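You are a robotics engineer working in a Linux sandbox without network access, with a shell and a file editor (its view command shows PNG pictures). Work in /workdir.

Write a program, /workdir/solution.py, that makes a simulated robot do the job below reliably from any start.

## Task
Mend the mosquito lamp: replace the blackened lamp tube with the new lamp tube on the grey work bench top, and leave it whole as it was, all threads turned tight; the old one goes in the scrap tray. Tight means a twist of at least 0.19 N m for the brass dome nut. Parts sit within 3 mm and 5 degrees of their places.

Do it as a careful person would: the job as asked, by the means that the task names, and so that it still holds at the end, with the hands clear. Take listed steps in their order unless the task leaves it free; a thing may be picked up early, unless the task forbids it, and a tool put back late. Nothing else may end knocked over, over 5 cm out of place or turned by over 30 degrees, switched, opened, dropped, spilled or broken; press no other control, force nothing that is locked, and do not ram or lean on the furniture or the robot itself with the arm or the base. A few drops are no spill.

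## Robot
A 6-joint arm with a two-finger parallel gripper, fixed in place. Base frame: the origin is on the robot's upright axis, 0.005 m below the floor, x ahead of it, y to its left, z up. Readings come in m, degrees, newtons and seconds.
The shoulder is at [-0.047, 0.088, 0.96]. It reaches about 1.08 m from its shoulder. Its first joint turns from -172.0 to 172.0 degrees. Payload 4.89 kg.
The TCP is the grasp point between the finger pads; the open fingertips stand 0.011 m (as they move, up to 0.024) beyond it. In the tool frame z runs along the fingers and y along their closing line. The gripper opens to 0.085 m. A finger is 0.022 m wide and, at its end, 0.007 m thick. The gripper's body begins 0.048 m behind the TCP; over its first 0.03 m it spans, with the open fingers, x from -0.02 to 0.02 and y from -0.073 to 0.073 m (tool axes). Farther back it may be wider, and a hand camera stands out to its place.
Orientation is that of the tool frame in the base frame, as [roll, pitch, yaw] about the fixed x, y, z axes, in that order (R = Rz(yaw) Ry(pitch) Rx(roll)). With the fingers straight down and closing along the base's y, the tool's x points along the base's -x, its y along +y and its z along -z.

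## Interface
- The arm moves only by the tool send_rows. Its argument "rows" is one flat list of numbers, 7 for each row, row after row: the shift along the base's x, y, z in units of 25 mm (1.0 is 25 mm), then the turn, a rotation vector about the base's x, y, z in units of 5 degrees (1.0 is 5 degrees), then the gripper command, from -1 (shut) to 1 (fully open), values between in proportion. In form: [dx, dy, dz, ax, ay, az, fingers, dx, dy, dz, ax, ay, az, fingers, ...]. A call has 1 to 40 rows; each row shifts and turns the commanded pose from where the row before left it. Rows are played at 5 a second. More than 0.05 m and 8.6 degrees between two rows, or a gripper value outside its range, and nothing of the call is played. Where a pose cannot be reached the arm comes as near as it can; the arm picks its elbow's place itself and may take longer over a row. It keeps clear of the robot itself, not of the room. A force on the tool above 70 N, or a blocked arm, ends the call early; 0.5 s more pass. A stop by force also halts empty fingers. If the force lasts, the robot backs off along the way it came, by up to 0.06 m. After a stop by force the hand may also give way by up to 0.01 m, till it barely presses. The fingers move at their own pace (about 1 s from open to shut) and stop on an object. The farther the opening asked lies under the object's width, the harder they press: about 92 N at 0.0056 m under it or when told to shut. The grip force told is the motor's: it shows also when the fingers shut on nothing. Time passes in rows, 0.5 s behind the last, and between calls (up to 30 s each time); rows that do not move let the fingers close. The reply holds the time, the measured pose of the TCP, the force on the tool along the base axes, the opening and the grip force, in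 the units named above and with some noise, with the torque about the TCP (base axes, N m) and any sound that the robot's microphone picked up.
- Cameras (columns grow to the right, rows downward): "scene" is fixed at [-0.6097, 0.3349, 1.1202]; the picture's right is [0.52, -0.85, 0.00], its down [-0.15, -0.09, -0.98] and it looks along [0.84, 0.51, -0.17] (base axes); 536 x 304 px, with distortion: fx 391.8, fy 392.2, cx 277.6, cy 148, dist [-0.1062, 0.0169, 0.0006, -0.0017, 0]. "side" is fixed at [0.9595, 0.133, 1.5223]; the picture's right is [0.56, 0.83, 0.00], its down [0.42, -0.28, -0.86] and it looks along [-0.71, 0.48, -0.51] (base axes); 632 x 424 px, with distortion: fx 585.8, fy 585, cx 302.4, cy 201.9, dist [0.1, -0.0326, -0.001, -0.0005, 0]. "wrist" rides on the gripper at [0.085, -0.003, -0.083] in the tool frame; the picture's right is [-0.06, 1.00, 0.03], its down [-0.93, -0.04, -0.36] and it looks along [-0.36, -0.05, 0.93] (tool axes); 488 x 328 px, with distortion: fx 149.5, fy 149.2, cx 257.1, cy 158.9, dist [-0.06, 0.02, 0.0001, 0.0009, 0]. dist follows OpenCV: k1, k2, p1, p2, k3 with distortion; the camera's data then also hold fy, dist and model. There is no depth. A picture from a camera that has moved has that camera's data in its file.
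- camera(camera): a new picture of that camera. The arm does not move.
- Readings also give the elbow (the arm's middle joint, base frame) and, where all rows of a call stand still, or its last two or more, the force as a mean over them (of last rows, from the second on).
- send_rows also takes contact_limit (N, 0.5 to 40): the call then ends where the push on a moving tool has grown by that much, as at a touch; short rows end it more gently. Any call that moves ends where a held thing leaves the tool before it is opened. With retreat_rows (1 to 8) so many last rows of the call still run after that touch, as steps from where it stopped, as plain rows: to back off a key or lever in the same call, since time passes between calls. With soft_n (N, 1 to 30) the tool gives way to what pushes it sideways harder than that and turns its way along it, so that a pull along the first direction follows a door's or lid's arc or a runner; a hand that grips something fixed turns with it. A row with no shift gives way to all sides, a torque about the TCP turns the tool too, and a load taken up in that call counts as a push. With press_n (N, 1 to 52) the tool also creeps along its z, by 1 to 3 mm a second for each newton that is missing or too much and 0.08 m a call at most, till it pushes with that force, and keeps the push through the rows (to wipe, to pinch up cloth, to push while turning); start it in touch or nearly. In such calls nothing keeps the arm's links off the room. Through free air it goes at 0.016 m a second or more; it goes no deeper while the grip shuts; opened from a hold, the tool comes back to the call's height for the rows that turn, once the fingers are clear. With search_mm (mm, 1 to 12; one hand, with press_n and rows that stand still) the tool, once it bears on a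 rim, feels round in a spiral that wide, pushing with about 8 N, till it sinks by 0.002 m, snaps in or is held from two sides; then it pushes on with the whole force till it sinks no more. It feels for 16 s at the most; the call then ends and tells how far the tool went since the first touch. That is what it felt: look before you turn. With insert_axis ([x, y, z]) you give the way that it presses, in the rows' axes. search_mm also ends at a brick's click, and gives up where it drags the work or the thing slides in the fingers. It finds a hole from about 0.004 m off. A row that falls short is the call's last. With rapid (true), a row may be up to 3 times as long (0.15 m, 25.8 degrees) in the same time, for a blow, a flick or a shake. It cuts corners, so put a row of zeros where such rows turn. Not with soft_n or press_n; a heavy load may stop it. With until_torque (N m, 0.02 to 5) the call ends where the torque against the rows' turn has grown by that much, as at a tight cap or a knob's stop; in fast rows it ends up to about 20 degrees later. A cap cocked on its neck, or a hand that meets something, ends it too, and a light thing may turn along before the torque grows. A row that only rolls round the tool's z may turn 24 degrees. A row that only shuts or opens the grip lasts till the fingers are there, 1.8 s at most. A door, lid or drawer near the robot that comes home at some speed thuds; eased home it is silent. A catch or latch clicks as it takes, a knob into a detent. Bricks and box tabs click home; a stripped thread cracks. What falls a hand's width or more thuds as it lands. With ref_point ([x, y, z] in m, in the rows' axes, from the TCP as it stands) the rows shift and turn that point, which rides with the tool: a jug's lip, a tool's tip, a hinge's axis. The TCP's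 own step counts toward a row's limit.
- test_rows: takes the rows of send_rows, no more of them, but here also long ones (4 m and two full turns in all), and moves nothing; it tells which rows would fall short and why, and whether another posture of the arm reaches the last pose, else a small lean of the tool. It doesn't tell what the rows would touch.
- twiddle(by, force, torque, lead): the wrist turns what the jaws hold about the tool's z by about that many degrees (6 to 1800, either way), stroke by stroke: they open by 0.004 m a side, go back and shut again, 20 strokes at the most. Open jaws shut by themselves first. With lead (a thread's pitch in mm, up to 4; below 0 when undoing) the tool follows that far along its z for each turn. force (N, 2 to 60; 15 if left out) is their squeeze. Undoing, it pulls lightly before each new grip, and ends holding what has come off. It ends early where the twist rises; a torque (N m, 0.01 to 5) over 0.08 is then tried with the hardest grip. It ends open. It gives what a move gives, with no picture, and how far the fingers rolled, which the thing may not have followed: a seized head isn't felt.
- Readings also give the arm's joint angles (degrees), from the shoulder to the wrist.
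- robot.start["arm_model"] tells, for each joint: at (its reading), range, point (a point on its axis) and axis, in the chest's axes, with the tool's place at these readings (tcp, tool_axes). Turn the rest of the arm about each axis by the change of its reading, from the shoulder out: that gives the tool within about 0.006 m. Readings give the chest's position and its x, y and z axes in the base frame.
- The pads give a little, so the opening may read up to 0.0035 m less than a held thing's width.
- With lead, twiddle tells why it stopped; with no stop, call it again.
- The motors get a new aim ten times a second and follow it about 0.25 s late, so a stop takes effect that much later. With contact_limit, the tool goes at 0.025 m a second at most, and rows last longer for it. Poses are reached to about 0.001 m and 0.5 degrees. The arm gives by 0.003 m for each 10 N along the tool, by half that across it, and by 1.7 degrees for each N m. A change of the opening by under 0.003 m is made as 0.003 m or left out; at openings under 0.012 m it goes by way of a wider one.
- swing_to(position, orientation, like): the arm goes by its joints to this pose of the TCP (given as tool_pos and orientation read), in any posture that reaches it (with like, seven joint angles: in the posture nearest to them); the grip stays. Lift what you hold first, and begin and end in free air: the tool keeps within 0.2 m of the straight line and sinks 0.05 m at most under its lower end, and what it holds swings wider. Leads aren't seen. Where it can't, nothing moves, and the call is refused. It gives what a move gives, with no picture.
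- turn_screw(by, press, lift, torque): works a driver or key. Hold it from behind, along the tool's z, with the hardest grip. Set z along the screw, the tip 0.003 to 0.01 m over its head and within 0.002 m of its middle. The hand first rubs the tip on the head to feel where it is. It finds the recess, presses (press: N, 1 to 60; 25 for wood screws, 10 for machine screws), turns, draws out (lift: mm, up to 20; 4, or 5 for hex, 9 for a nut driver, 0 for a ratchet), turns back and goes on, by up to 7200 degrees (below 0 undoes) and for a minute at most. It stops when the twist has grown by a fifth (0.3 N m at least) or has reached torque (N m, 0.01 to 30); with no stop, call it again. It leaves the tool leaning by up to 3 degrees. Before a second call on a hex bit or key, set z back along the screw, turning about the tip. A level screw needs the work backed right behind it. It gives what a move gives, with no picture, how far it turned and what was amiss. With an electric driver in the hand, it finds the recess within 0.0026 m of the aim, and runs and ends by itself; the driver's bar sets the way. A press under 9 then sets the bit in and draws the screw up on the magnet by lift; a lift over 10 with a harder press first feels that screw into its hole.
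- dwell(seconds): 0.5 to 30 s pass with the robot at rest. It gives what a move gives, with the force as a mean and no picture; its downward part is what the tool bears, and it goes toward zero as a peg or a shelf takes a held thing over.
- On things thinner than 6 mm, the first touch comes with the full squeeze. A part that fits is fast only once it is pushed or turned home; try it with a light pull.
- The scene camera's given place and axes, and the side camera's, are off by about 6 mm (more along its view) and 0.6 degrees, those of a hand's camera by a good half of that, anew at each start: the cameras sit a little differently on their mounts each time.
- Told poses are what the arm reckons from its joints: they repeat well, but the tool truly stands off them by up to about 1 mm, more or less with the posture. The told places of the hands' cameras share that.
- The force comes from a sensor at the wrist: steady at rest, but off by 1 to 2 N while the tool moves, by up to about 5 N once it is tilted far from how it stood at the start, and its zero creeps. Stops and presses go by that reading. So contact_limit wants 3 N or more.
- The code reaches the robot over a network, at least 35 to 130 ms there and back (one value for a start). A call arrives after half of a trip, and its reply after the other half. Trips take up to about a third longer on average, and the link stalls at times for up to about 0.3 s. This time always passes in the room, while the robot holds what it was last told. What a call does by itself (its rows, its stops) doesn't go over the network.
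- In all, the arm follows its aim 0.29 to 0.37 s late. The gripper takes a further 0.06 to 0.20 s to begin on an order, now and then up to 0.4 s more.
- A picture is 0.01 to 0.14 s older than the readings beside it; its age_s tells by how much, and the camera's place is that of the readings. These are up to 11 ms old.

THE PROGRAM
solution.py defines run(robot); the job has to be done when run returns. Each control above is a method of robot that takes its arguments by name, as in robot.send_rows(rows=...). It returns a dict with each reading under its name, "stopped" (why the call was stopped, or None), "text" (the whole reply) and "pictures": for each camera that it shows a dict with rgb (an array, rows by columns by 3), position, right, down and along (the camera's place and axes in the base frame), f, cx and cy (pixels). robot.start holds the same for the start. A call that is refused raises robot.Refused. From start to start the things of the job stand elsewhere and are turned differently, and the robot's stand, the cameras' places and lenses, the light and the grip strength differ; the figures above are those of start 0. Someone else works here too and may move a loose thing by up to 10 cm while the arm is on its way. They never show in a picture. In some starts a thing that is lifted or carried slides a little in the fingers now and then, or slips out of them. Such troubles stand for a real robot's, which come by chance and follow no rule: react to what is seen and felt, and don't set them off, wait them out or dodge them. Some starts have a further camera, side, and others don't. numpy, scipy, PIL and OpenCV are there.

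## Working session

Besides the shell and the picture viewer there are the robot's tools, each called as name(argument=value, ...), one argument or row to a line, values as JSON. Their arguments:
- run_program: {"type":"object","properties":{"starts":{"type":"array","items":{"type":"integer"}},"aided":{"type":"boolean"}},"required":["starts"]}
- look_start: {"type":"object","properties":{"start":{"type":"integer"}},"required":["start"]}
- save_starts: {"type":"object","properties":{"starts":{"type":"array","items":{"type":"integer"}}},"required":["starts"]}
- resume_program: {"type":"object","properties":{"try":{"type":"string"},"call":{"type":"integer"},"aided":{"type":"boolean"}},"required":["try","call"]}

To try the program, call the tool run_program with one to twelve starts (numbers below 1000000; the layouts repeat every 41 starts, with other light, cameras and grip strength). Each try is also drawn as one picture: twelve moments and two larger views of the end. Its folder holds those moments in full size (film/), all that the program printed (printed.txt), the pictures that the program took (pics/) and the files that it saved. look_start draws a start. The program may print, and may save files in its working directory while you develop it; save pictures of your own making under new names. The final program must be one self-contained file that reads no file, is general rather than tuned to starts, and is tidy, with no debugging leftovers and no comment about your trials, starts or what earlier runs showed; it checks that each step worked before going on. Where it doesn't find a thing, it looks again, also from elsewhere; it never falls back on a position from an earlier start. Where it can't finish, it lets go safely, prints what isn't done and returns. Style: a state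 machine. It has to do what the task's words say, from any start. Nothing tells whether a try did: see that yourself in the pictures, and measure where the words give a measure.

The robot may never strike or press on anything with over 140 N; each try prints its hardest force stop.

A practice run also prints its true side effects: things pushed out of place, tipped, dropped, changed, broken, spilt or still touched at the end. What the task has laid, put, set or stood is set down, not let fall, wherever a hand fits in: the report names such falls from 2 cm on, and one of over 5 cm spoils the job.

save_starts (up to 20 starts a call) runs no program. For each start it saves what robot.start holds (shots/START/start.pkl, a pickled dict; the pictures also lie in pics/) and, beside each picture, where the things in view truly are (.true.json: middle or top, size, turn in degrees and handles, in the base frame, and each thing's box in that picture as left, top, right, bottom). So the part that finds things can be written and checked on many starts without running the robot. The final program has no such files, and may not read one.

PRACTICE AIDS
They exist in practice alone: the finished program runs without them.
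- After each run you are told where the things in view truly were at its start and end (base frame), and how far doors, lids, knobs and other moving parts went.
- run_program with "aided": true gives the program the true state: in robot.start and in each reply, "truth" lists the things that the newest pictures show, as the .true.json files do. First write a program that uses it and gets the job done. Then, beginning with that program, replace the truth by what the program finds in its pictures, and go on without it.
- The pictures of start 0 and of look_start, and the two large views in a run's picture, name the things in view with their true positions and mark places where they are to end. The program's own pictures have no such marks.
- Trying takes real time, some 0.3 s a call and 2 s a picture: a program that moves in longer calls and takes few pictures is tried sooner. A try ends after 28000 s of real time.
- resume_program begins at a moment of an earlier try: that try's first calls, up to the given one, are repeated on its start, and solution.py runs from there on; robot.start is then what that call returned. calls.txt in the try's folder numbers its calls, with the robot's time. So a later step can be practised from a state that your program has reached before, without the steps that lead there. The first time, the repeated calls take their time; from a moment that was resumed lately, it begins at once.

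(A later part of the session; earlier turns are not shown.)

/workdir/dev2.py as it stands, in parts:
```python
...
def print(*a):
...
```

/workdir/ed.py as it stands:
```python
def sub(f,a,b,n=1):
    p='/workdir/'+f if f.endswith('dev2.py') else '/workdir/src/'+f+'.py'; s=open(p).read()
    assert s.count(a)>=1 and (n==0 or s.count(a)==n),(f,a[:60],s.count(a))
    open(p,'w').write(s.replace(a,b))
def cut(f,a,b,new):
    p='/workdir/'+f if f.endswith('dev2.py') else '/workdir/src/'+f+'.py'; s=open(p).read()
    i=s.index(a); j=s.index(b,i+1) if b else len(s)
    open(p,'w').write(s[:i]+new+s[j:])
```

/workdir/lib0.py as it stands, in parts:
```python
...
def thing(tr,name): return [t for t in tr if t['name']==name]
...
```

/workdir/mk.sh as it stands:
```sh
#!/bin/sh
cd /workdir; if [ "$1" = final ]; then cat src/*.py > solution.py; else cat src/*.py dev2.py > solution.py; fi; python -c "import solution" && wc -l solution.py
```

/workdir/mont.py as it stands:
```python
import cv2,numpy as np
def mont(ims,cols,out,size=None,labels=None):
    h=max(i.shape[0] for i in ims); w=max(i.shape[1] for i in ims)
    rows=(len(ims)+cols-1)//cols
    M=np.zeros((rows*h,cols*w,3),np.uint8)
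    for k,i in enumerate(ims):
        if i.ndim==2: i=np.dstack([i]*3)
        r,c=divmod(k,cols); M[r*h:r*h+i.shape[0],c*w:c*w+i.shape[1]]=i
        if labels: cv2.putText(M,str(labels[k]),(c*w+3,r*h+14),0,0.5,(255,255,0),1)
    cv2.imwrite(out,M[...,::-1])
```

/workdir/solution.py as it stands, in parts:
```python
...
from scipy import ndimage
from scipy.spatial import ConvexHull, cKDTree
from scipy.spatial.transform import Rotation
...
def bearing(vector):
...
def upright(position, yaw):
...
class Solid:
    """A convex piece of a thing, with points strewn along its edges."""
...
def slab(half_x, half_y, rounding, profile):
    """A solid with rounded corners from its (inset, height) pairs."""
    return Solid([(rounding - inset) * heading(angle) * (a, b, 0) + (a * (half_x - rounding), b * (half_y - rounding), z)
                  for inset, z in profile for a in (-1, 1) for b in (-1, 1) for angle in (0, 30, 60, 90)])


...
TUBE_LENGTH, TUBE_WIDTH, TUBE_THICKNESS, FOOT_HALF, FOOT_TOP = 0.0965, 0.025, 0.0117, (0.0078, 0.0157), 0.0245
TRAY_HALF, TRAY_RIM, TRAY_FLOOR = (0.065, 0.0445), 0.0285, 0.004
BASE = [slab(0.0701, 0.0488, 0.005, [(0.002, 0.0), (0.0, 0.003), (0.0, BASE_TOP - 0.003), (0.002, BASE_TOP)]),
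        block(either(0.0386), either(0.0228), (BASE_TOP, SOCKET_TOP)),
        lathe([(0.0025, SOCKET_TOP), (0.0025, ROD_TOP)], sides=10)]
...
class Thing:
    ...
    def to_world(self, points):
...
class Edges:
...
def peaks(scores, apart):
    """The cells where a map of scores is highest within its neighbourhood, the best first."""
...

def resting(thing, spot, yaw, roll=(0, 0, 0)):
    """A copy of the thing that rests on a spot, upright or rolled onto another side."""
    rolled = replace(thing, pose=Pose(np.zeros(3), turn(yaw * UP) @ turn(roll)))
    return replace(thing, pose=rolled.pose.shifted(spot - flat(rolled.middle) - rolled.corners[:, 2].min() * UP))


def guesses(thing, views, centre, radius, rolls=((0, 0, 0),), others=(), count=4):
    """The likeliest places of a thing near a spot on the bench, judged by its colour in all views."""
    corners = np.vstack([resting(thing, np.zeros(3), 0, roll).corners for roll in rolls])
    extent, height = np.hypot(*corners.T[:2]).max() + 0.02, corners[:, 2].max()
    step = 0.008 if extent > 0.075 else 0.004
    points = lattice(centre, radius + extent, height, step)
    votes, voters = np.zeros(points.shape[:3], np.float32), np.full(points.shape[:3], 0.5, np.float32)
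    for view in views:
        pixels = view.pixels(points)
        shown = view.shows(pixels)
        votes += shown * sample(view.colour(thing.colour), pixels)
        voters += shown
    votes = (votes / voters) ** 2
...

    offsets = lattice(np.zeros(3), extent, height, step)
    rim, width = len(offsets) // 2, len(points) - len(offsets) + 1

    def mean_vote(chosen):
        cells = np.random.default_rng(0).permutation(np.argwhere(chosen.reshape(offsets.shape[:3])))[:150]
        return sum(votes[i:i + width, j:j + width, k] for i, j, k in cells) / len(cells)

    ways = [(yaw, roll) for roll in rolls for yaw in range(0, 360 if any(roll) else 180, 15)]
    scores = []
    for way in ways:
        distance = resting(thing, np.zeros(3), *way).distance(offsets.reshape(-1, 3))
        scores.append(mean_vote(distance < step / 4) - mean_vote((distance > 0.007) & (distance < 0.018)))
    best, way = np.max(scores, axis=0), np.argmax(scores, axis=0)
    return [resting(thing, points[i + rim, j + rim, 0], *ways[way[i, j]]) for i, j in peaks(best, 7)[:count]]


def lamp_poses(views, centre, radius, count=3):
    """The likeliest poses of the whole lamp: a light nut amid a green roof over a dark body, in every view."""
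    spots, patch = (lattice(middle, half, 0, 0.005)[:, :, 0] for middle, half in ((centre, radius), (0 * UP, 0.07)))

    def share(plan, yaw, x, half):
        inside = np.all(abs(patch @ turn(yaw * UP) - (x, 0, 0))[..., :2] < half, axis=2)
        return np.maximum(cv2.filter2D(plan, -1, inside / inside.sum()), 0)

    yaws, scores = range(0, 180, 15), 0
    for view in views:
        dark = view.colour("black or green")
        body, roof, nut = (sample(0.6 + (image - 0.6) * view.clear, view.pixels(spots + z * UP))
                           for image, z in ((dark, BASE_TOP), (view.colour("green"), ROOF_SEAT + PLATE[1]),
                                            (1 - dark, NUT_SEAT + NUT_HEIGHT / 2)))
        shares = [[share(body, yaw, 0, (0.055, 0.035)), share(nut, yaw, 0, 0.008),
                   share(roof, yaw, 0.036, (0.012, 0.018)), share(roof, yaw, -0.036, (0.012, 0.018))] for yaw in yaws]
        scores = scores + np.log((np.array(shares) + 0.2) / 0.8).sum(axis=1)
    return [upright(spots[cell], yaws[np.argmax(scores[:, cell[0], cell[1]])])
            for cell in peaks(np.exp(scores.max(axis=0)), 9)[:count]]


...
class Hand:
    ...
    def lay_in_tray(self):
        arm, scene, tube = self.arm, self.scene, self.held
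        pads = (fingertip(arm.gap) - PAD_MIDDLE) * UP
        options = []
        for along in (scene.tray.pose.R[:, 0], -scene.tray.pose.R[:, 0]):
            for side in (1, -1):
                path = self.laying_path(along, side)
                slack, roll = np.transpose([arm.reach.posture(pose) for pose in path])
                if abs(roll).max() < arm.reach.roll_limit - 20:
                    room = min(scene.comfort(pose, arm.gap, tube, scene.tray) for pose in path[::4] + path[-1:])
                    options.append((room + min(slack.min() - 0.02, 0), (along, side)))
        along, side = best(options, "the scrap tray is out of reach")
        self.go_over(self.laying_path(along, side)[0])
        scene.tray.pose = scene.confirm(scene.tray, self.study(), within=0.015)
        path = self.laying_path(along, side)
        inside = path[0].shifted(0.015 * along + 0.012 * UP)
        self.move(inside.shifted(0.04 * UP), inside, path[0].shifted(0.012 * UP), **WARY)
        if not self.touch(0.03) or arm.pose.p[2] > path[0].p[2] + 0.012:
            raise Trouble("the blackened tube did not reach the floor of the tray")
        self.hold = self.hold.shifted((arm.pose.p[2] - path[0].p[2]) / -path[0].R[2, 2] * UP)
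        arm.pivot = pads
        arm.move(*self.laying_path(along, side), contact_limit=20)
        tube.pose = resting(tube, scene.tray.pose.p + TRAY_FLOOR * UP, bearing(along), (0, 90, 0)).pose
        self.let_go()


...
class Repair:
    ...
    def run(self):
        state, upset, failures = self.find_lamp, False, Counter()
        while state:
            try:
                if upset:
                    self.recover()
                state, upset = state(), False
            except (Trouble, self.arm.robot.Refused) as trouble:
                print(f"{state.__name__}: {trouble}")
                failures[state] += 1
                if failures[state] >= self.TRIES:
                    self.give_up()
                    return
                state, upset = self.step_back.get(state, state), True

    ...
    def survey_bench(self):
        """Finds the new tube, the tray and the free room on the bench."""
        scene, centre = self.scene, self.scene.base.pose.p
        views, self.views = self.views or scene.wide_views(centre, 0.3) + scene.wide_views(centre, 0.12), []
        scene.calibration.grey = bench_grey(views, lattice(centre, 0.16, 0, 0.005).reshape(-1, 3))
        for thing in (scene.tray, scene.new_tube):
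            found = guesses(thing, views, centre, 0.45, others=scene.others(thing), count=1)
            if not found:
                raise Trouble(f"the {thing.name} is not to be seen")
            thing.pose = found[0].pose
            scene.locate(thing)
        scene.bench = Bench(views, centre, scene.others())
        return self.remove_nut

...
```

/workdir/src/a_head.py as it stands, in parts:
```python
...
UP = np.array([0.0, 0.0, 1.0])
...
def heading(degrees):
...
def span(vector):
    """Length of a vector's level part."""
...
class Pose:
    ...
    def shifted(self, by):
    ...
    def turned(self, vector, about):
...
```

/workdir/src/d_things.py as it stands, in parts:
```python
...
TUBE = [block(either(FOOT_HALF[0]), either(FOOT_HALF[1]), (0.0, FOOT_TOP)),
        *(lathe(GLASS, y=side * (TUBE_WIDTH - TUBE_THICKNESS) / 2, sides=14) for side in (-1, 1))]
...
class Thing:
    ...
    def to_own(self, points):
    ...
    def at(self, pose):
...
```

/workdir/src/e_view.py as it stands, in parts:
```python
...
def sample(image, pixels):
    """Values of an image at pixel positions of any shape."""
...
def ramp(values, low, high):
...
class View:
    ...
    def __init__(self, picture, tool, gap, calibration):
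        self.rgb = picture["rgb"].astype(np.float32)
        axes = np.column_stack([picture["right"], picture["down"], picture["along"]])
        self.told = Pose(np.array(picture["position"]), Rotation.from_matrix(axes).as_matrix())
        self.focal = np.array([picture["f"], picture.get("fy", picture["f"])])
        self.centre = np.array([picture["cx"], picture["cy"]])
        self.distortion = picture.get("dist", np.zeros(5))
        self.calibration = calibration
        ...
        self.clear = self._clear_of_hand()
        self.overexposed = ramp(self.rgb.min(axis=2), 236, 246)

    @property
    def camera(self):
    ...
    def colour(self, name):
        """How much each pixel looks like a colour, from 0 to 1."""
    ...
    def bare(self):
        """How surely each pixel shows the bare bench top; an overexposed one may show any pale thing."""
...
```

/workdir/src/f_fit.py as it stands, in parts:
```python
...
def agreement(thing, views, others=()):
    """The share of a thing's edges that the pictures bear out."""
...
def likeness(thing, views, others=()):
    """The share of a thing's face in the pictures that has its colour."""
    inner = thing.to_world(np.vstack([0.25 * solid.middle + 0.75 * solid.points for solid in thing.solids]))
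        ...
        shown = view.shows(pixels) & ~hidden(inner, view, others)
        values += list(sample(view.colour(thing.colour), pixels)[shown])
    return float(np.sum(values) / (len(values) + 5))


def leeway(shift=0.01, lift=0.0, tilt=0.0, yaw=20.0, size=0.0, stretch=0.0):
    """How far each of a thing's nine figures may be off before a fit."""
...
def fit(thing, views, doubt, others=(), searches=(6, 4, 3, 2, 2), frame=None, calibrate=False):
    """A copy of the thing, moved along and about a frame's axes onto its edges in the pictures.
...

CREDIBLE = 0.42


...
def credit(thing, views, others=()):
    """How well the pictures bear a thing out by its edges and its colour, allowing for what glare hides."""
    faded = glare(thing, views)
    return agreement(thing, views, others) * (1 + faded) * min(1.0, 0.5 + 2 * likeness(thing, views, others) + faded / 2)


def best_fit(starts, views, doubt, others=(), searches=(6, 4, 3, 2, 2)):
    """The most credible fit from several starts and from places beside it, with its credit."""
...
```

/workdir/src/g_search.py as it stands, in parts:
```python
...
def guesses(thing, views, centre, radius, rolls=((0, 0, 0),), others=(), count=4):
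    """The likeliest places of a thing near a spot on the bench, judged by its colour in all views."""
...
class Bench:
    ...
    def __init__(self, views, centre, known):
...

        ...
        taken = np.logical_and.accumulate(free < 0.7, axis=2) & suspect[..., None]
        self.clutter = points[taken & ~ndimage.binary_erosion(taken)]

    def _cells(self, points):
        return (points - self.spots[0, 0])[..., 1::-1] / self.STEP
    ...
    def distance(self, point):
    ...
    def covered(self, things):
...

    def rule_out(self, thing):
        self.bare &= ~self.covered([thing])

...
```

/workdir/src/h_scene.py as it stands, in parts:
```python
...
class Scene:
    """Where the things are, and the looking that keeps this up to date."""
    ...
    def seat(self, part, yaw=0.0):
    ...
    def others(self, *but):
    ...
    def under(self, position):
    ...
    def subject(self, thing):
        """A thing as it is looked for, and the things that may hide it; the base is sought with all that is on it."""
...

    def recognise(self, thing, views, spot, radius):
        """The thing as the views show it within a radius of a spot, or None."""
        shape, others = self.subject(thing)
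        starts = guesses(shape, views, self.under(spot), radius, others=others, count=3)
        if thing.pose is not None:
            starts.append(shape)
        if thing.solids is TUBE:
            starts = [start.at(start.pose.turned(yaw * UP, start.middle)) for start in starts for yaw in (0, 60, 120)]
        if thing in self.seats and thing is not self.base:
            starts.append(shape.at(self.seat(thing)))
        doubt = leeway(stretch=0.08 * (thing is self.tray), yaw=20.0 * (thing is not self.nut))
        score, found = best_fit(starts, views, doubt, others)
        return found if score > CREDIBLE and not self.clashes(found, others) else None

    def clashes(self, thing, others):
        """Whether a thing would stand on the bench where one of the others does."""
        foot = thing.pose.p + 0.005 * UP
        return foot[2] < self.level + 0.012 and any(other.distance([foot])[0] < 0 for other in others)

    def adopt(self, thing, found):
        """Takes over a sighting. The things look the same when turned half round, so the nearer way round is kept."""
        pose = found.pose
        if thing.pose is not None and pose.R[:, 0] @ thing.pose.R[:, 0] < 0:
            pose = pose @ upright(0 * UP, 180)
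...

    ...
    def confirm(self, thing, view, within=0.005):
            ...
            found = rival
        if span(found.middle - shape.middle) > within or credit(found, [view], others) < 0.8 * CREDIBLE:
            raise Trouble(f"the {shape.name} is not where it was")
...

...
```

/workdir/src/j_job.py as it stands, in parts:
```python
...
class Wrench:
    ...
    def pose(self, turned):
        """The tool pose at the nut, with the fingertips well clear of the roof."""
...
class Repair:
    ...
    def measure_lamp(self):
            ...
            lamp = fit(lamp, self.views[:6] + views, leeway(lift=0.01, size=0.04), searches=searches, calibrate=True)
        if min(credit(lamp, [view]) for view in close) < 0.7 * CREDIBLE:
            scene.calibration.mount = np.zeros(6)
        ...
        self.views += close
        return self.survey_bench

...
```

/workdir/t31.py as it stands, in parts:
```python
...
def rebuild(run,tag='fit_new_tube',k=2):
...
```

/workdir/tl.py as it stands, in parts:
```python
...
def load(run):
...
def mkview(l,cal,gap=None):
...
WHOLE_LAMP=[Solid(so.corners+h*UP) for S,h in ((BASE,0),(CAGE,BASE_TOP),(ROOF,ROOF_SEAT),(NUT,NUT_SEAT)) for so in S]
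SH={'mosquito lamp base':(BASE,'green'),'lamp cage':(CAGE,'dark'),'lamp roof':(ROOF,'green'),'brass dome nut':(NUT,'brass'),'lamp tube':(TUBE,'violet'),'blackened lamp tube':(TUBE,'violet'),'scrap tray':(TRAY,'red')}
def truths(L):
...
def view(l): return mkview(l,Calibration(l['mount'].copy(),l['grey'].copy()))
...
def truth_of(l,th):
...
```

View /workdir/v/a.png

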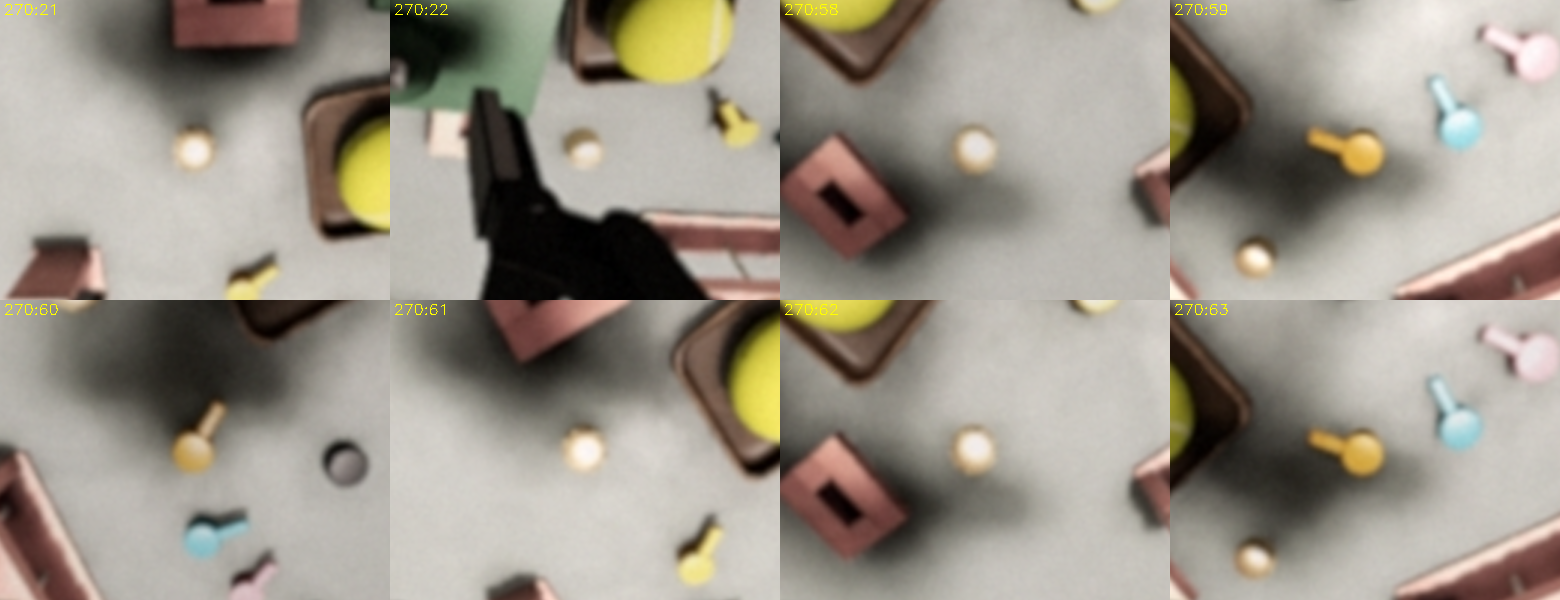

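```bash
cd /workdir && cat > t40.py <<'E'
# true and false confirm scores
from tl import *; import re,collections
rng=np.random.default_rng(0)
res=collections.defaultdict(list)
runs=[r.split('/')[-1] for p in sys.argv[2:] for r in sorted(glob.glob('runs/'+p))]
for run in runs:
    L=load(run)
    for line in open(f'runs/{run}/dev.txt'):
        m=re.search(r'confirm (.*?) pic (\d+)',line)
        if not m: continue
        name,i=m.group(1),int(m.group(2)); l=L[i]
        if run.endswith('270') and i>84: continue
        S=Scene(None); S.level=l['level']; S.mounted=set()
        for t in S.parts+[S.tray]:
            if t.name in l['belief']:
                p,R,size,mo=l['belief'][t.name]; t.pose=Pose(p,R); t.size=size
                if mo: S.mounted.add(t)
        for t in S.mounted: S.seats[t]=S.base.to_own(t.pose.p)
        th=[t for t in S.parts+[S.tray] if t.name==name][0]
        if name=='lamp base' and rng.random()>0.35: continue
        v=view(l); shape,others=S.subject(th)
        def test(shape):
            doubt=leeway(shift=0.005,yaw=10.0*(th is not S.nut))
            found=fit(shape,[v],doubt/3,others,searches=(3,2,2))
            score,rival=best_fit([found],[v],doubt,others)
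            if score>credit(found,[v],others)+0.08: found=rival
            return agreement(found,[v],others),likeness(found,[v],others),credit(found,[v],others),span(found.middle-shape.middle)
        key=name+('*' if th in S.mounted and th is not S.base else '')
        res[key].append((run,i,0,*test(shape)))
        if th not in S.mounted or th is S.base:
            d=rng.uniform(0.012,0.1)
            res[key].append((run,i,d,*test(shape.at(shape.pose.shifted(d*heading(rng.uniform(0,360)))))))
pickle.dump(dict(res),open(sys.argv[1],'wb'))
E
(time python t40.py c1.pkl '039_*' '032_start96' &  python t40.py c2.pkl '031_*'; wait) 2>&1 | tail -5
python - <<'E'
import pickle,numpy as np,collections
np.set_printoptions(precision=2,suppress=True,linewidth=200)
R=collections.defaultdict(list)
for f in ('c1.pkl','c2.pkl'):
    for k,v in pickle.load(open('/workdir/'+f,'rb')).items(): R[k]+=v
for k,v in R.items():
    T=sorted([r for r in v if r[2]==0],key=lambda r:r[5]); F=sorted([r for r in v if r[2]>0 and r[6]<0.007],key=lambda r:-r[5])
    print(k,len(T),len(F))
    print('   true ',' '.join('%s:%d %.2f/%.2f=%.2f'%(r[0].split('start')[1],r[1],*r[3:6]) for r in T[:6]))
    print('   false',' '.join('%.0fmm %.2f/%.2f=%.2f'%(r[2]*1e3,*r[3:6]) for r in F[:6]))
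E
```

```text
real	1m48.397s
user	1m46.331s
sys	0m0.804s
lamp base 97 14
   true  96:47 0.60/0.00=0.30 96:58 0.59/0.02=0.32 176:42 0.61/0.09=0.42 270:42 0.67/0.14=0.52 176:25 0.56/0.64=0.56 84:42 0.77/0.12=0.57
   false 13mm 0.48/0.88=0.48 36mm 0.45/0.31=0.45 17mm 0.43/0.50=0.43 71mm 0.38/0.34=0.38 18mm 0.33/0.59=0.33 18mm 0.28/0.81=0.28
dome nut 39 33
   true  270:21 0.35/0.30=0.36 90:21 0.48/0.47=0.48 30:21 0.48/0.40=0.48 176:21 0.49/0.53=0.49 92:21 0.50/0.55=0.50 87:21 0.50/0.47=0.50
   false 24mm 0.22/0.10=0.29 84mm 0.27/0.79=0.27 24mm 0.30/0.18=0.26 29mm 0.23/0.27=0.23 61mm 0.35/0.00=0.18 24mm 0.17/0.24=0.17
roof 42 8
   true  216:52 0.11/0.44=0.11 87:52 0.33/0.00=0.17 96:27 0.44/0.00=0.22 89:24 0.51/0.39=0.51 176:24 0.55/0.99=0.55 30:24 0.57/0.84=0.57
   false 58mm 0.32/0.00=0.16 81mm 0.26/0.00=0.13 63mm 0.20/0.00=0.10 90mm 0.16/0.02=0.09 84mm 0.10/0.00=0.05 84mm 0.09/0.00=0.04
cage 40 9
   true  176:27 0.55/0.81=0.55 176:45 0.58/0.85=0.58 270:45 0.59/0.82=0.59 216:45 0.59/0.81=0.59 96:32 0.59/0.70=0.59 96:101 0.60/0.79=0.60
   false 86mm 0.41/0.51=0.41 31mm 0.37/0.50=0.37 62mm 0.35/0.70=0.35 66mm 0.32/0.62=0.32 50mm 0.22/0.32=0.22 64mm 0.21/0.56=0.21
scrap tray 20 3
   true  96:38 0.62/0.12=0.47 231:36 0.52/0.56=0.52 270:33 0.55/0.69=0.55 88:33 0.55/0.72=0.55 89:33 0.55/0.33=0.55 87:33 0.59/0.74=0.59
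   false 81mm 0.13/0.43=0.13 64mm 0.16/0.05=0.09 92mm 0.19/0.00=0.09
new tube 36 12
   true  270:38 0.51/0.87=0.51 176:38 0.58/0.82=0.58 88:38 0.60/0.87=0.60 30:38 0.61/0.81=0.61 96:46 0.40/0.20=0.61 30:40 0.61/0.78=0.61
   false 88mm 0.18/0.00=0.09 81mm 0.17/0.00=0.09 92mm 0.14/0.00=0.08 67mm 0.16/0.00=0.08 38mm 0.12/0.00=0.08 76mm 0.13/0.00=0.07
new tube* 19 0
   true  270:42 0.46/0.72=0.47 176:42 0.50/0.65=0.51 89:42 0.53/0.88=0.54 30:47 0.58/0.82=0.59 216:42 0.58/0.69=0.61 92:42 0.64/0.66=0.64
   false 
cage* 20 0
   true  176:49 0.52/0.95=0.52 270:49 0.52/0.94=0.52 216:49 0.54/0.82=0.54 90:49 0.60/0.91=0.60 71:54 0.61/0.93=0.61 231:63 0.61/0.83=0.61
   false 
roof* 39 0
   true  176:74 0.59/0.91=0.59 89:58 0.60/0.89=0.60 270:56 0.62/0.97=0.62 89:79 0.63/0.88=0.63 30:61 0.63/0.86=0.63 216:81 0.65/0.97=0.65
   false 
dome nut* 38 0
   true  30:76 0.52/0.35=0.52 176:74 0.50/0.49=0.54 89:79 0.56/0.50=0.57 92:71 0.57/0.46=0.57 71:76 0.54/0.42=0.58 30:68 0.67/0.92=0.67
   false 
```

```bash
cd /workdir && python ov.py "039_start96:27,47,58 039_start176:42 039_start231:36,37" - 130 100 1.1 nodraw
```

```text
(no output)
```

View /workdir/v/a.png

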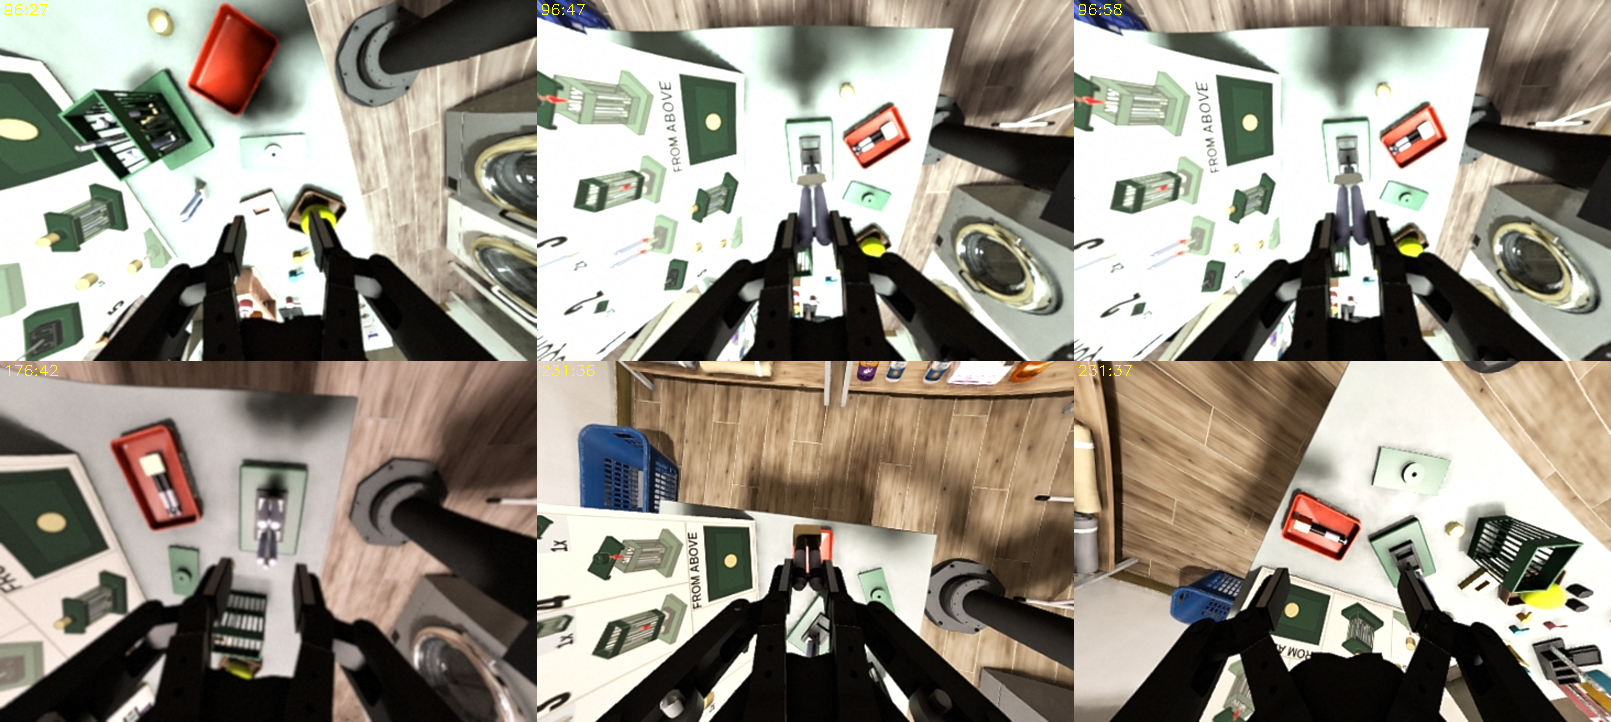

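```bash
cd /workdir && cp -r src src_bak_039 && cat t34.py && python - <<'E'
from ed import *
sub('f_fit','''    """The share of a thing's face in the pictures that has its colour."""''','''    """The share of a thing's face in the pictures that has its colour; what glare has bleached counts in part."""''')
sub('f_fit','''        values += list(sample(view.colour(thing.colour), pixels)[shown])''','''        values += list(sample(np.maximum(view.colour(thing.colour), 0.25 * view.bleached), pixels)[shown])''')
sub('e_view','''        self.overexposed = ramp(self.rgb.min(axis=2), 236, 246)
''','''        self.overexposed = ramp(self.rgb.min(axis=2), 236, 246)
        self.bleached = ramp(self.rgb.max(axis=2), 236, 246)
''')
sub('f_fit','''CREDIBLE = 0.42
''','''CREDIBLE = 0.42         # the credit that a sighting needs
PLAUSIBLE = 0.26        # the credit that will do where the thing is expected
''')
sub('f_fit','''    return agreement(thing, views, others) * (1 + faded) * min(1.0, 0.5 + 2 * likeness(thing, views, others) + faded / 2)''',
'''    edges = agreement(thing, views, others) * (1 + faded)
    return edges * min(1.0, 0.5 + 2 * likeness(thing, views, others) + faded / 2)''')
sub('g_search','''        self.clutter = points[taken & ~ndimage.binary_erosion(taken)]
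''','''        self.clutter = points[taken & ~ndimage.binary_erosion(taken)]
        self.cluttered = taken[..., 0].astype(np.float32)
''')
sub('g_search','''    def rule_out(self, thing):''','''    def is_cluttered(self, point):
        return sample(self.cluttered, self._cells(point)) > 0.5

    def rule_out(self, thing):''')
E
cat > t41.py <<'E'
from t31 import *
ims=[];lab=[]
for run in sys.argv[1:]:
    L,S,H,i=rebuild(run,'fit_new_tube',0); B=S.bench
    im=np.zeros(B.bare.shape+(3,),np.uint8)+90; im[B.bare]=255; im[B.cluttered>0]=(255,0,0); im[(B.cluttered>0)&B.bare]=(255,160,160)
    im[B.covered(S.others())]//=2
    im=cv2.resize(im,None,fx=4,fy=4,interpolation=0)
    seen={}
    for l in L[:20]:
        for t in l['truth']:
            if 'centre' in t: seen[(t['name'],tuple(np.round(t['centre'],2)))]=t
    for t in seen.values():
        c=(B._cells(np.array(t['centre']))+0.5)*4; cv2.circle(im,tuple(c.round().astype(int).tolist()),2,(0,200,255),-1)
    c=(B._cells(S.nut.pose.p)+0.5)*4; cv2.circle(im,tuple(c.round().astype(int).tolist()),50,(0,200,0),1)
    ims.append(im[60:-60,60:-60]); lab.append(run)
mont(ims,4,'v/a.png',labels=lab)
E
python t41.py 039_start270 039_start96 039_start176 039_start216 039_start231 031_start88 031_start85 031_start30
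```

```text
from tl import *
L=load('032_start96'); l=L[18]; B=beliefs(l); cal=Calibration(l['mount'].copy(),l['grey'].copy())
V=[mkview(x,cal) for x in L[:14]]; c=B['lamp base'].pose.p
b=Bench(V,c,list(B.values()))
orth=np.median([sample(v.rgb,v.pixels(b.spots)) for v in V[4:10]],axis=0).astype(np.uint8)
m=orth.copy(); m[b.bare]=(0,200,0)
h=np.zeros(b.bare.shape); ij=tuple(((b.clutter-b.spots[0,0])[:,:2]/0.008).round().astype(int).T); np.maximum.at(h,ij,b.clutter[:,2]-c[2]+0.008)
hm=cv2.applyColorMap((h*900).clip(0,255).astype(np.uint8),cv2.COLORMAP_JET)[...,::-1].copy(); hm[h==0]=120
for t in {t['name']:t for x in L[:14] for t in x['truth'] if 'centre' in t}.values():
    if 'leaflet' in t['name']: print(t)
    P=upright(t['centre'],t['yaw']).apply(np.array([(a,bb,0) for a,bb in((1,1),(1,-1),(-1,-1),(-1,1))])*np.array(t['size'])/2)
    cv2.polylines(m,[b._cells(P).round().astype(np.int32)],True,(255,0,255),1)
mont([cv2.resize(x,None,fx=4,fy=4,interpolation=0) for x in (orth,m,hm)],3,'v/a.png')
```

View /workdir/v/a.png

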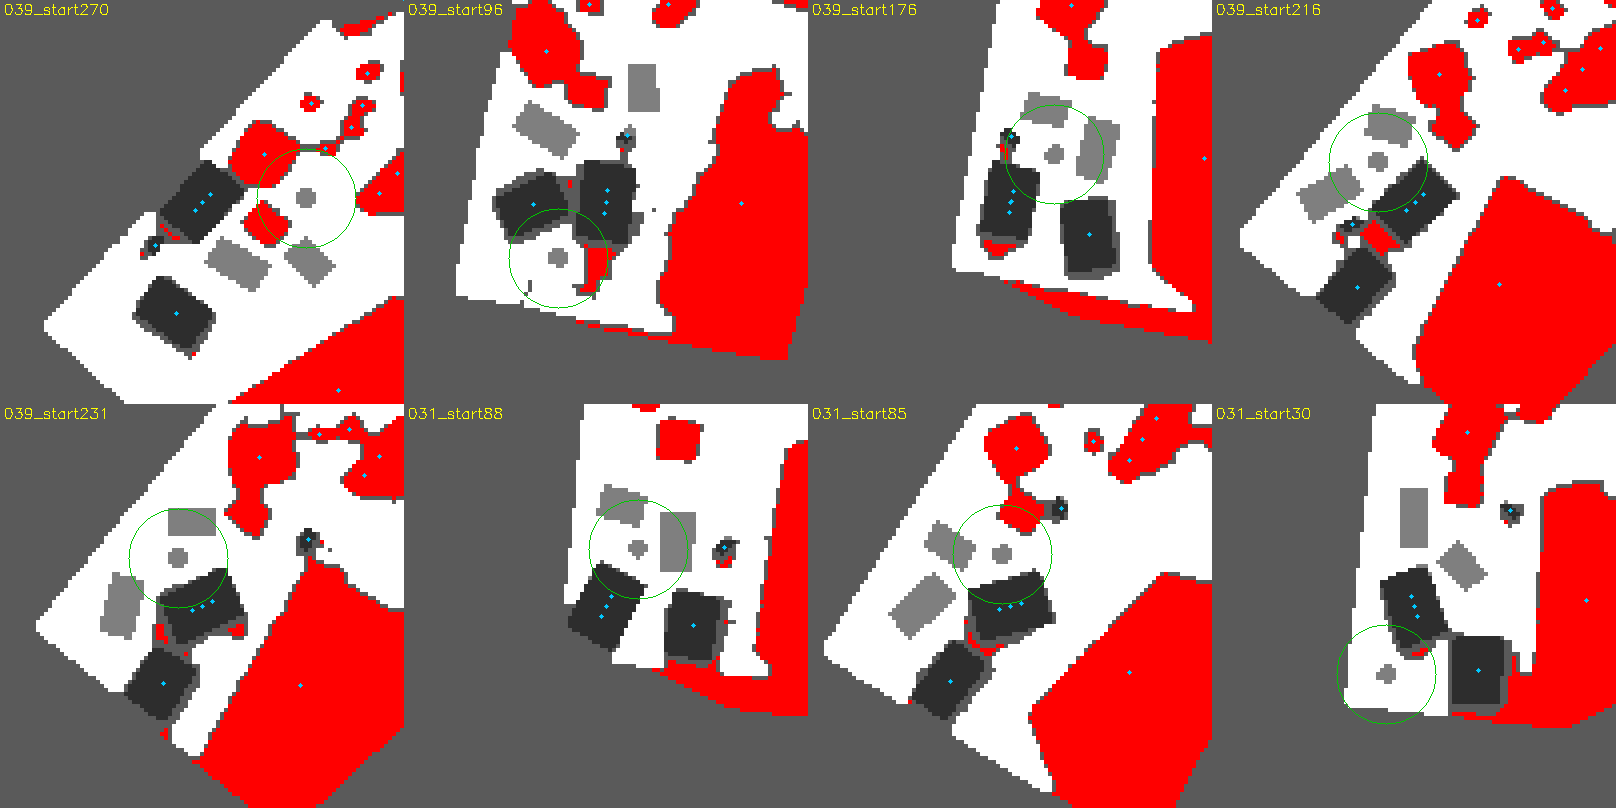

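```bash
cd /workdir && python - <<'E'
from ed import *
sub('g_search','''        self.cluttered = taken[..., 0].astype(np.float32)
''','''        self.cluttered = taken[..., 0].astype(np.float32)
        self.views = views
''')
sub('g_search','''    def is_cluttered(self, point):
        return sample(self.cluttered, self._cells(point)) > 0.5
''','''    def is_clutter(self, sighting):
        """Whether a sighting is of a piece of clutter that has the same colour."""
        return sample(self.cluttered, self._cells(sighting.middle)) > 0.2 and likeness(sighting, self.views) > 0.15
''')
cut('h_scene','    def recognise(self, thing, views, spot, radius):','    def adopt(self, thing, found):','''    def recognise(self, thing, views, spot, radius):
        """The thing as the views show it within a radius of a spot, or None."""
        shape, others = self.subject(thing)
        starts = guesses(shape, views, self.under(spot), radius, others=others, count=6)
        starts = [start for start in starts if not self.clashes(start, others)][:3] + [shape]
        if thing.solids is TUBE:
            starts = [start.at(start.pose.turned(yaw * UP, start.middle)) for start in starts for yaw in (0, 60, 120)]
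        if thing in self.seats and thing is not self.base:
            starts.append(shape.at(self.seat(thing)))
        doubt = leeway(stretch=0.08 * (thing is self.tray), yaw=20.0 * (thing is not self.nut))
        score, found = best_fit(starts, views, doubt, others)
        if score > PLAUSIBLE and self.bench and span(found.middle - shape.middle) < 0.004:
            return found
        return found if score > CREDIBLE and not self.clashes(found, others) else None

    def clashes(self, thing, others):
        """Whether a thing would stand on the bench where something else does."""
        foot = thing.pose.p + 0.005 * UP
        if foot[2] > self.level + 0.012:
            return False
        return any(other.distance([foot])[0] < 0 for other in others) or self.bench and self.bench.is_clutter(thing)

''')
E
grep -n "def adopt" src/h_scene.py; cat ed.py; cat > t42.py <<'E'
# replay every recognise call offline; with 'm' pretend that the belief is off by up to 10 cm
from t31 import *; import re
moved='m' in sys.argv; rng=np.random.default_rng(1)
runs=[r.split('/')[-1] for p in sys.argv[1:] for r in sorted(glob.glob('runs/'+p))]
n=bad=0
for run in runs:
    try: L,S,H,_=rebuild(run,'fit_new_tube',0)
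    except IndexError: continue
    for line in open(f'runs/{run}/dev.txt'):
        m=re.search(r'recognise (.*?) pic (\d+) (\d+)',line)
        if not m: continue
        name,i,k=m.group(1),int(m.group(2)),int(m.group(3)); l=L[i]
        if l['tag']=='survey_bench' or run.endswith('270') and i>84: continue
        if name in('lamp base','scrap tray') and rng.random()<0.8: continue
        S.mounted=set()
        for t in S.parts+[S.tray]:
            if t.name in l['belief']:
                p,R,size,mo=l['belief'][t.name]; t.pose=Pose(p,R); t.size=size
                if mo: S.mounted.add(t)
        for t in S.mounted: S.seats[t]=S.base.to_own(t.pose.p)
        th=[t for t in S.parts+[S.tray] if t.name==name][0]
        T=truth_of(l,th); true=np.array(T['centre']) if T else th.middle
        if moved:
            if th in S.mounted: continue
            th.pose=th.pose.turned(rng.uniform(-30,30)*UP,th.pose.p).shifted(rng.uniform(0.01,0.1)*heading(rng.uniform(0,360)))
        V=[mkview(x,S.calibration) for x in L[i-k+1:i+1]]
        t0=time.time(); f=S.recognise(th,V,th.middle,0.13); n+=1
        e=span(f.middle-true)*1e3 if f else None
        c=credit(f,V,S.subject(th)[1]) if f else 0
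        if not f or e>4 or c<0.45: bad+=1; print(run,i,name,'err',e and round(e,1),'credit %.2f'%c,'belief off %.0f'%(span(th.middle-true)*1e3),'%.1fs'%(time.time()-t0),flush=True)
print(n,bad)
E
(python t42.py '039_*' > o1.txt & python t42.py '039_*' m > o2.txt; wait); cat o1.txt; echo; cat o2.txt
```

```text
114:    def adopt(self, thing, found):
def sub(f,a,b,n=1):
    p='/workdir/'+f if f.endswith('dev2.py') else '/workdir/src/'+f+'.py'; s=open(p).read()
    assert s.count(a)>=1 and (n==0 or s.count(a)==n),(f,a[:60],s.count(a))
    open(p,'w').write(s.replace(a,b))
def cut(f,a,b,new):
    p='/workdir/'+f if f.endswith('dev2.py') else '/workdir/src/'+f+'.py'; s=open(p).read()
    i=s.index(a); j=s.index(b,i+1) if b else len(s)
    open(p,'w').write(s[:i]+new+s[j:])
039_start270 58 dome nut err 2.0 credit 0.43 belief off 1 1.7s
039_start270 72 dome nut err 1.8 credit 0.42 belief off 2 1.3s
039_start270 84 dome nut err 111.3 credit 0.49 belief off 112 1.2s
59 3

039_start270 58 dome nut err 1.9 credit 0.43 belief off 62 1.1s
039_start270 70 dome nut err None credit 0.00 belief off 183 1.3s
039_start270 72 dome nut err 1.8 credit 0.44 belief off 97 1.3s
039_start270 78 dome nut err None credit 0.00 belief off 197 1.0s
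54 4
```

```bash
cd /workdir && python - <<'E'
from ed import *
sub('h_scene',"credit(found, [view], others) < 0.8 * CREDIBLE:","credit(found, [view], others) < PLAUSIBLE:")
sub('j_job',"for view in close) < 0.7 * CREDIBLE:","for view in close) < PLAUSIBLE:")
E
cat > t40s.py <<'E'
import pickle,numpy as np,collections
R=collections.defaultdict(list)
for f in ('c1.pkl','c2.pkl'):
    for k,v in pickle.load(open('/workdir/'+f,'rb')).items(): R[k]+=v
for k,v in R.items():
    T=sorted([r for r in v if r[2]==0],key=lambda r:r[5]); F=sorted([r for r in v if r[2]>0 and r[6]<0.007],key=lambda r:-r[5])
    print(k,len(T),len(F))
    print('   true ',' '.join('%s:%d %.2f/%.2f=%.2f'%(r[0].split('start')[1],r[1],*r[3:6]) for r in T[:4]))
    if F: print('   false',' '.join('%.0fmm %.2f/%.2f=%.2f'%(r[2]*1e3,*r[3:6]) for r in F[:4]))
E
(python t40.py c1.pkl '039_*' '032_start96' &  python t40.py c2.pkl '031_start8*'; wait) 2>&1 | tail -5; python t40s.py
```

```text
lamp base 66 6
   true  176:42 0.61/0.11=0.44 96:47 0.60/0.12=0.44 270:42 0.67/0.15=0.53 96:58 0.69/0.15=0.56
   false 71mm 0.38/0.39=0.38 88mm 0.27/0.36=0.27 67mm 0.24/0.21=0.22 100mm 0.18/0.63=0.18
dome nut 27 20
   true  270:21 0.35/0.37=0.36 176:21 0.49/0.53=0.49 87:21 0.50/0.47=0.50 89:21 0.52/0.54=0.52
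   false 18mm 0.34/0.44=0.35 24mm 0.22/0.31=0.32 84mm 0.27/0.79=0.27 24mm 0.17/0.24=0.17
roof 30 3
   true  216:52 0.11/0.50=0.11 87:52 0.33/0.00=0.17 96:27 0.44/0.25=0.44 89:24 0.51/0.39=0.51
   false 54mm 0.22/0.66=0.22 85mm 0.14/0.19=0.12 84mm 0.01/0.00=0.00
cage 28 7
   true  176:27 0.55/0.81=0.55 176:45 0.58/0.85=0.58 270:45 0.59/0.82=0.59 216:45 0.59/0.82=0.59
   false 66mm 0.29/0.40=0.29 99mm 0.28/0.32=0.28 16mm 0.26/0.46=0.26 45mm 0.24/0.23=0.23
scrap tray 14 3
   true  231:36 0.52/0.62=0.52 96:38 0.62/0.19=0.55 270:33 0.55/0.69=0.55 88:33 0.55/0.72=0.55
   false 92mm 0.19/0.00=0.09 82mm 0.09/0.37=0.09 81mm 0.09/0.20=0.08
new tube 26 11
   true  270:38 0.51/0.87=0.51 176:38 0.58/0.82=0.58 88:38 0.60/0.87=0.60 96:46 0.40/0.39=0.61
   false 17mm 0.45/0.43=0.45 92mm 0.14/0.05=0.10 88mm 0.18/0.00=0.09 38mm 0.12/0.01=0.08
new tube* 13 0
   true  270:42 0.46/0.74=0.47 176:42 0.50/0.67=0.51 89:42 0.53/0.89=0.54 216:42 0.58/0.73=0.61
cage* 14 0
   true  176:49 0.52/0.95=0.52 270:49 0.52/0.94=0.52 216:49 0.54/0.84=0.54 231:63 0.61/0.85=0.61
roof* 27 0
   true  176:74 0.59/0.91=0.59 89:58 0.60/0.89=0.60 270:56 0.62/0.97=0.62 89:79 0.63/0.88=0.63
dome nut* 26 0
   true  176:74 0.50/0.60=0.54 89:79 0.56/0.60=0.57 88:76 0.67/0.61=0.67 167:74 0.69/0.75=0.69
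```

```bash
cd /workdir && python - <<'E'
from ed import *
sub('a_head',"ConvexHull, cKDTree","ConvexHull")
cut('g_search','def resting(thing, spot, yaw, roll=(0, 0, 0)):','    step = 0.008 if extent','''def guesses(thing, views, centre, radius, others):
    """The thing at its likeliest places near a spot on the bench, judged by its colour in all views."""
    corners = thing.at(upright(0 * UP, 0)).corners
    extent, height = np.hypot(*corners.T[:2]).max() + 0.02, corners[:, 2].max()
''')
cut('g_search','    ways = [(yaw, roll) for roll in rolls','def lamp_poses(','''    yaws, scores = range(0, 180, 15), []
    for yaw in yaws:
        distance = thing.at(upright(0 * UP, yaw)).distance(offsets.reshape(-1, 3))
        scores.append(mean_vote(distance < step / 4) - mean_vote((distance > 0.007) & (distance < 0.018)))
    way = np.argmax(scores, axis=0)
    return [thing.at(upright(points[i + rim, j + rim, 0], yaws[way[i, j]]))
            for i, j in peaks(np.max(scores, axis=0), 7)[:6]]


''')
sub('h_scene',"guesses(shape, views, self.under(spot), radius, others=others, count=6)","guesses(shape, views, self.under(spot), radius, others)")
sub('j_job',"guesses(thing, views, centre, 0.45, others=scene.others(thing), count=1)","guesses(thing, views, centre, 0.45, scene.others(thing))")
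sub('i_hand',"""        tube.pose = resting(tube, scene.tray.pose.p + TRAY_FLOOR * UP, bearing(along), (0, 90, 0)).pose
""","""        foot = scene.tray.to_world((TRAY_FLOOR + FOOT_HALF[0]) * UP) - TUBE_LENGTH / 2 * along
        tube.pose = upright(foot, bearing(along)).turned(90 * np.cross(UP, along), foot)
""")
sub('j_job',"except (Trouble, self.arm.robot.Refused) as trouble:","except (Trouble, ValueError, self.arm.robot.Refused) as trouble:")
E
./mk.sh final; awk 'length>120{print FILENAME": "FNR": "length}' src/*.py; python -m pyflakes solution.py 2>&1 | head; grep -n "resting" src/*.py; python - <<'E'
import ast,re
s=open('/workdir/solution.py').read(); t=ast.parse(s)
names=set()
for n in ast.walk(t):
    if isinstance(n,(ast.FunctionDef,ast.ClassDef)): names.add(n.name)
    if isinstance(n,ast.Name) and isinstance(n.ctx,ast.Store): names.add(n.id)
    if isinstance(n,ast.Attribute) and isinstance(n.ctx,ast.Store): names.add(n.attr)
    if isinstance(n,ast.alias): names.add(n.asname or n.name)
print([n for n in names if len(re.findall(r'\b'+n+r'\b',s))<2])
E
```

```text
1706 solution.py
src/c_shapes.py: 65: 121
python3.13: No module named pyflakes
['__matmul__']
```

```bash
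cd /workdir && python - <<'E'
from ed import *
sub('c_shapes','''    return Solid([(rounding - inset) * heading(angle) * (a, b, 0) + (a * (half_x - rounding), b * (half_y - rounding), z)
''','''    return Solid([((rounding - inset) * heading(angle) + (half_x - rounding, half_y - rounding, z)) * (a, b, 1)
''')
E
./mk.sh; python - <<'E'
import solution as s, numpy as np
print(s.BASE[0].corners.min(0),s.BASE[0].corners.max(0))
al=s.heading(30); foot=np.array([0.5,0.5,0.75]); P=s.upright(foot,30).turned(90*np.cross(s.UP,al),foot); print(P.R.round(2), P.p)
E
python t42.py '039_start270' '039_start96' m
```

```text
1795 solution.py
[-0.0701 -0.0488  0.    ] [0.0701 0.0488 0.0195]
[[ 0.   -0.5   0.87]
 [ 0.    0.87  0.5 ]
 [-1.    0.    0.  ]] [0.5  0.5  0.75]
039_start270 58 dome nut err 1.9 credit 0.43 belief off 50 1.2s
039_start270 72 dome nut err 1.8 credit 0.45 belief off 65 1.4s
039_start270 74 dome nut err None credit 0.00 belief off 169 0.9s
26 3
```

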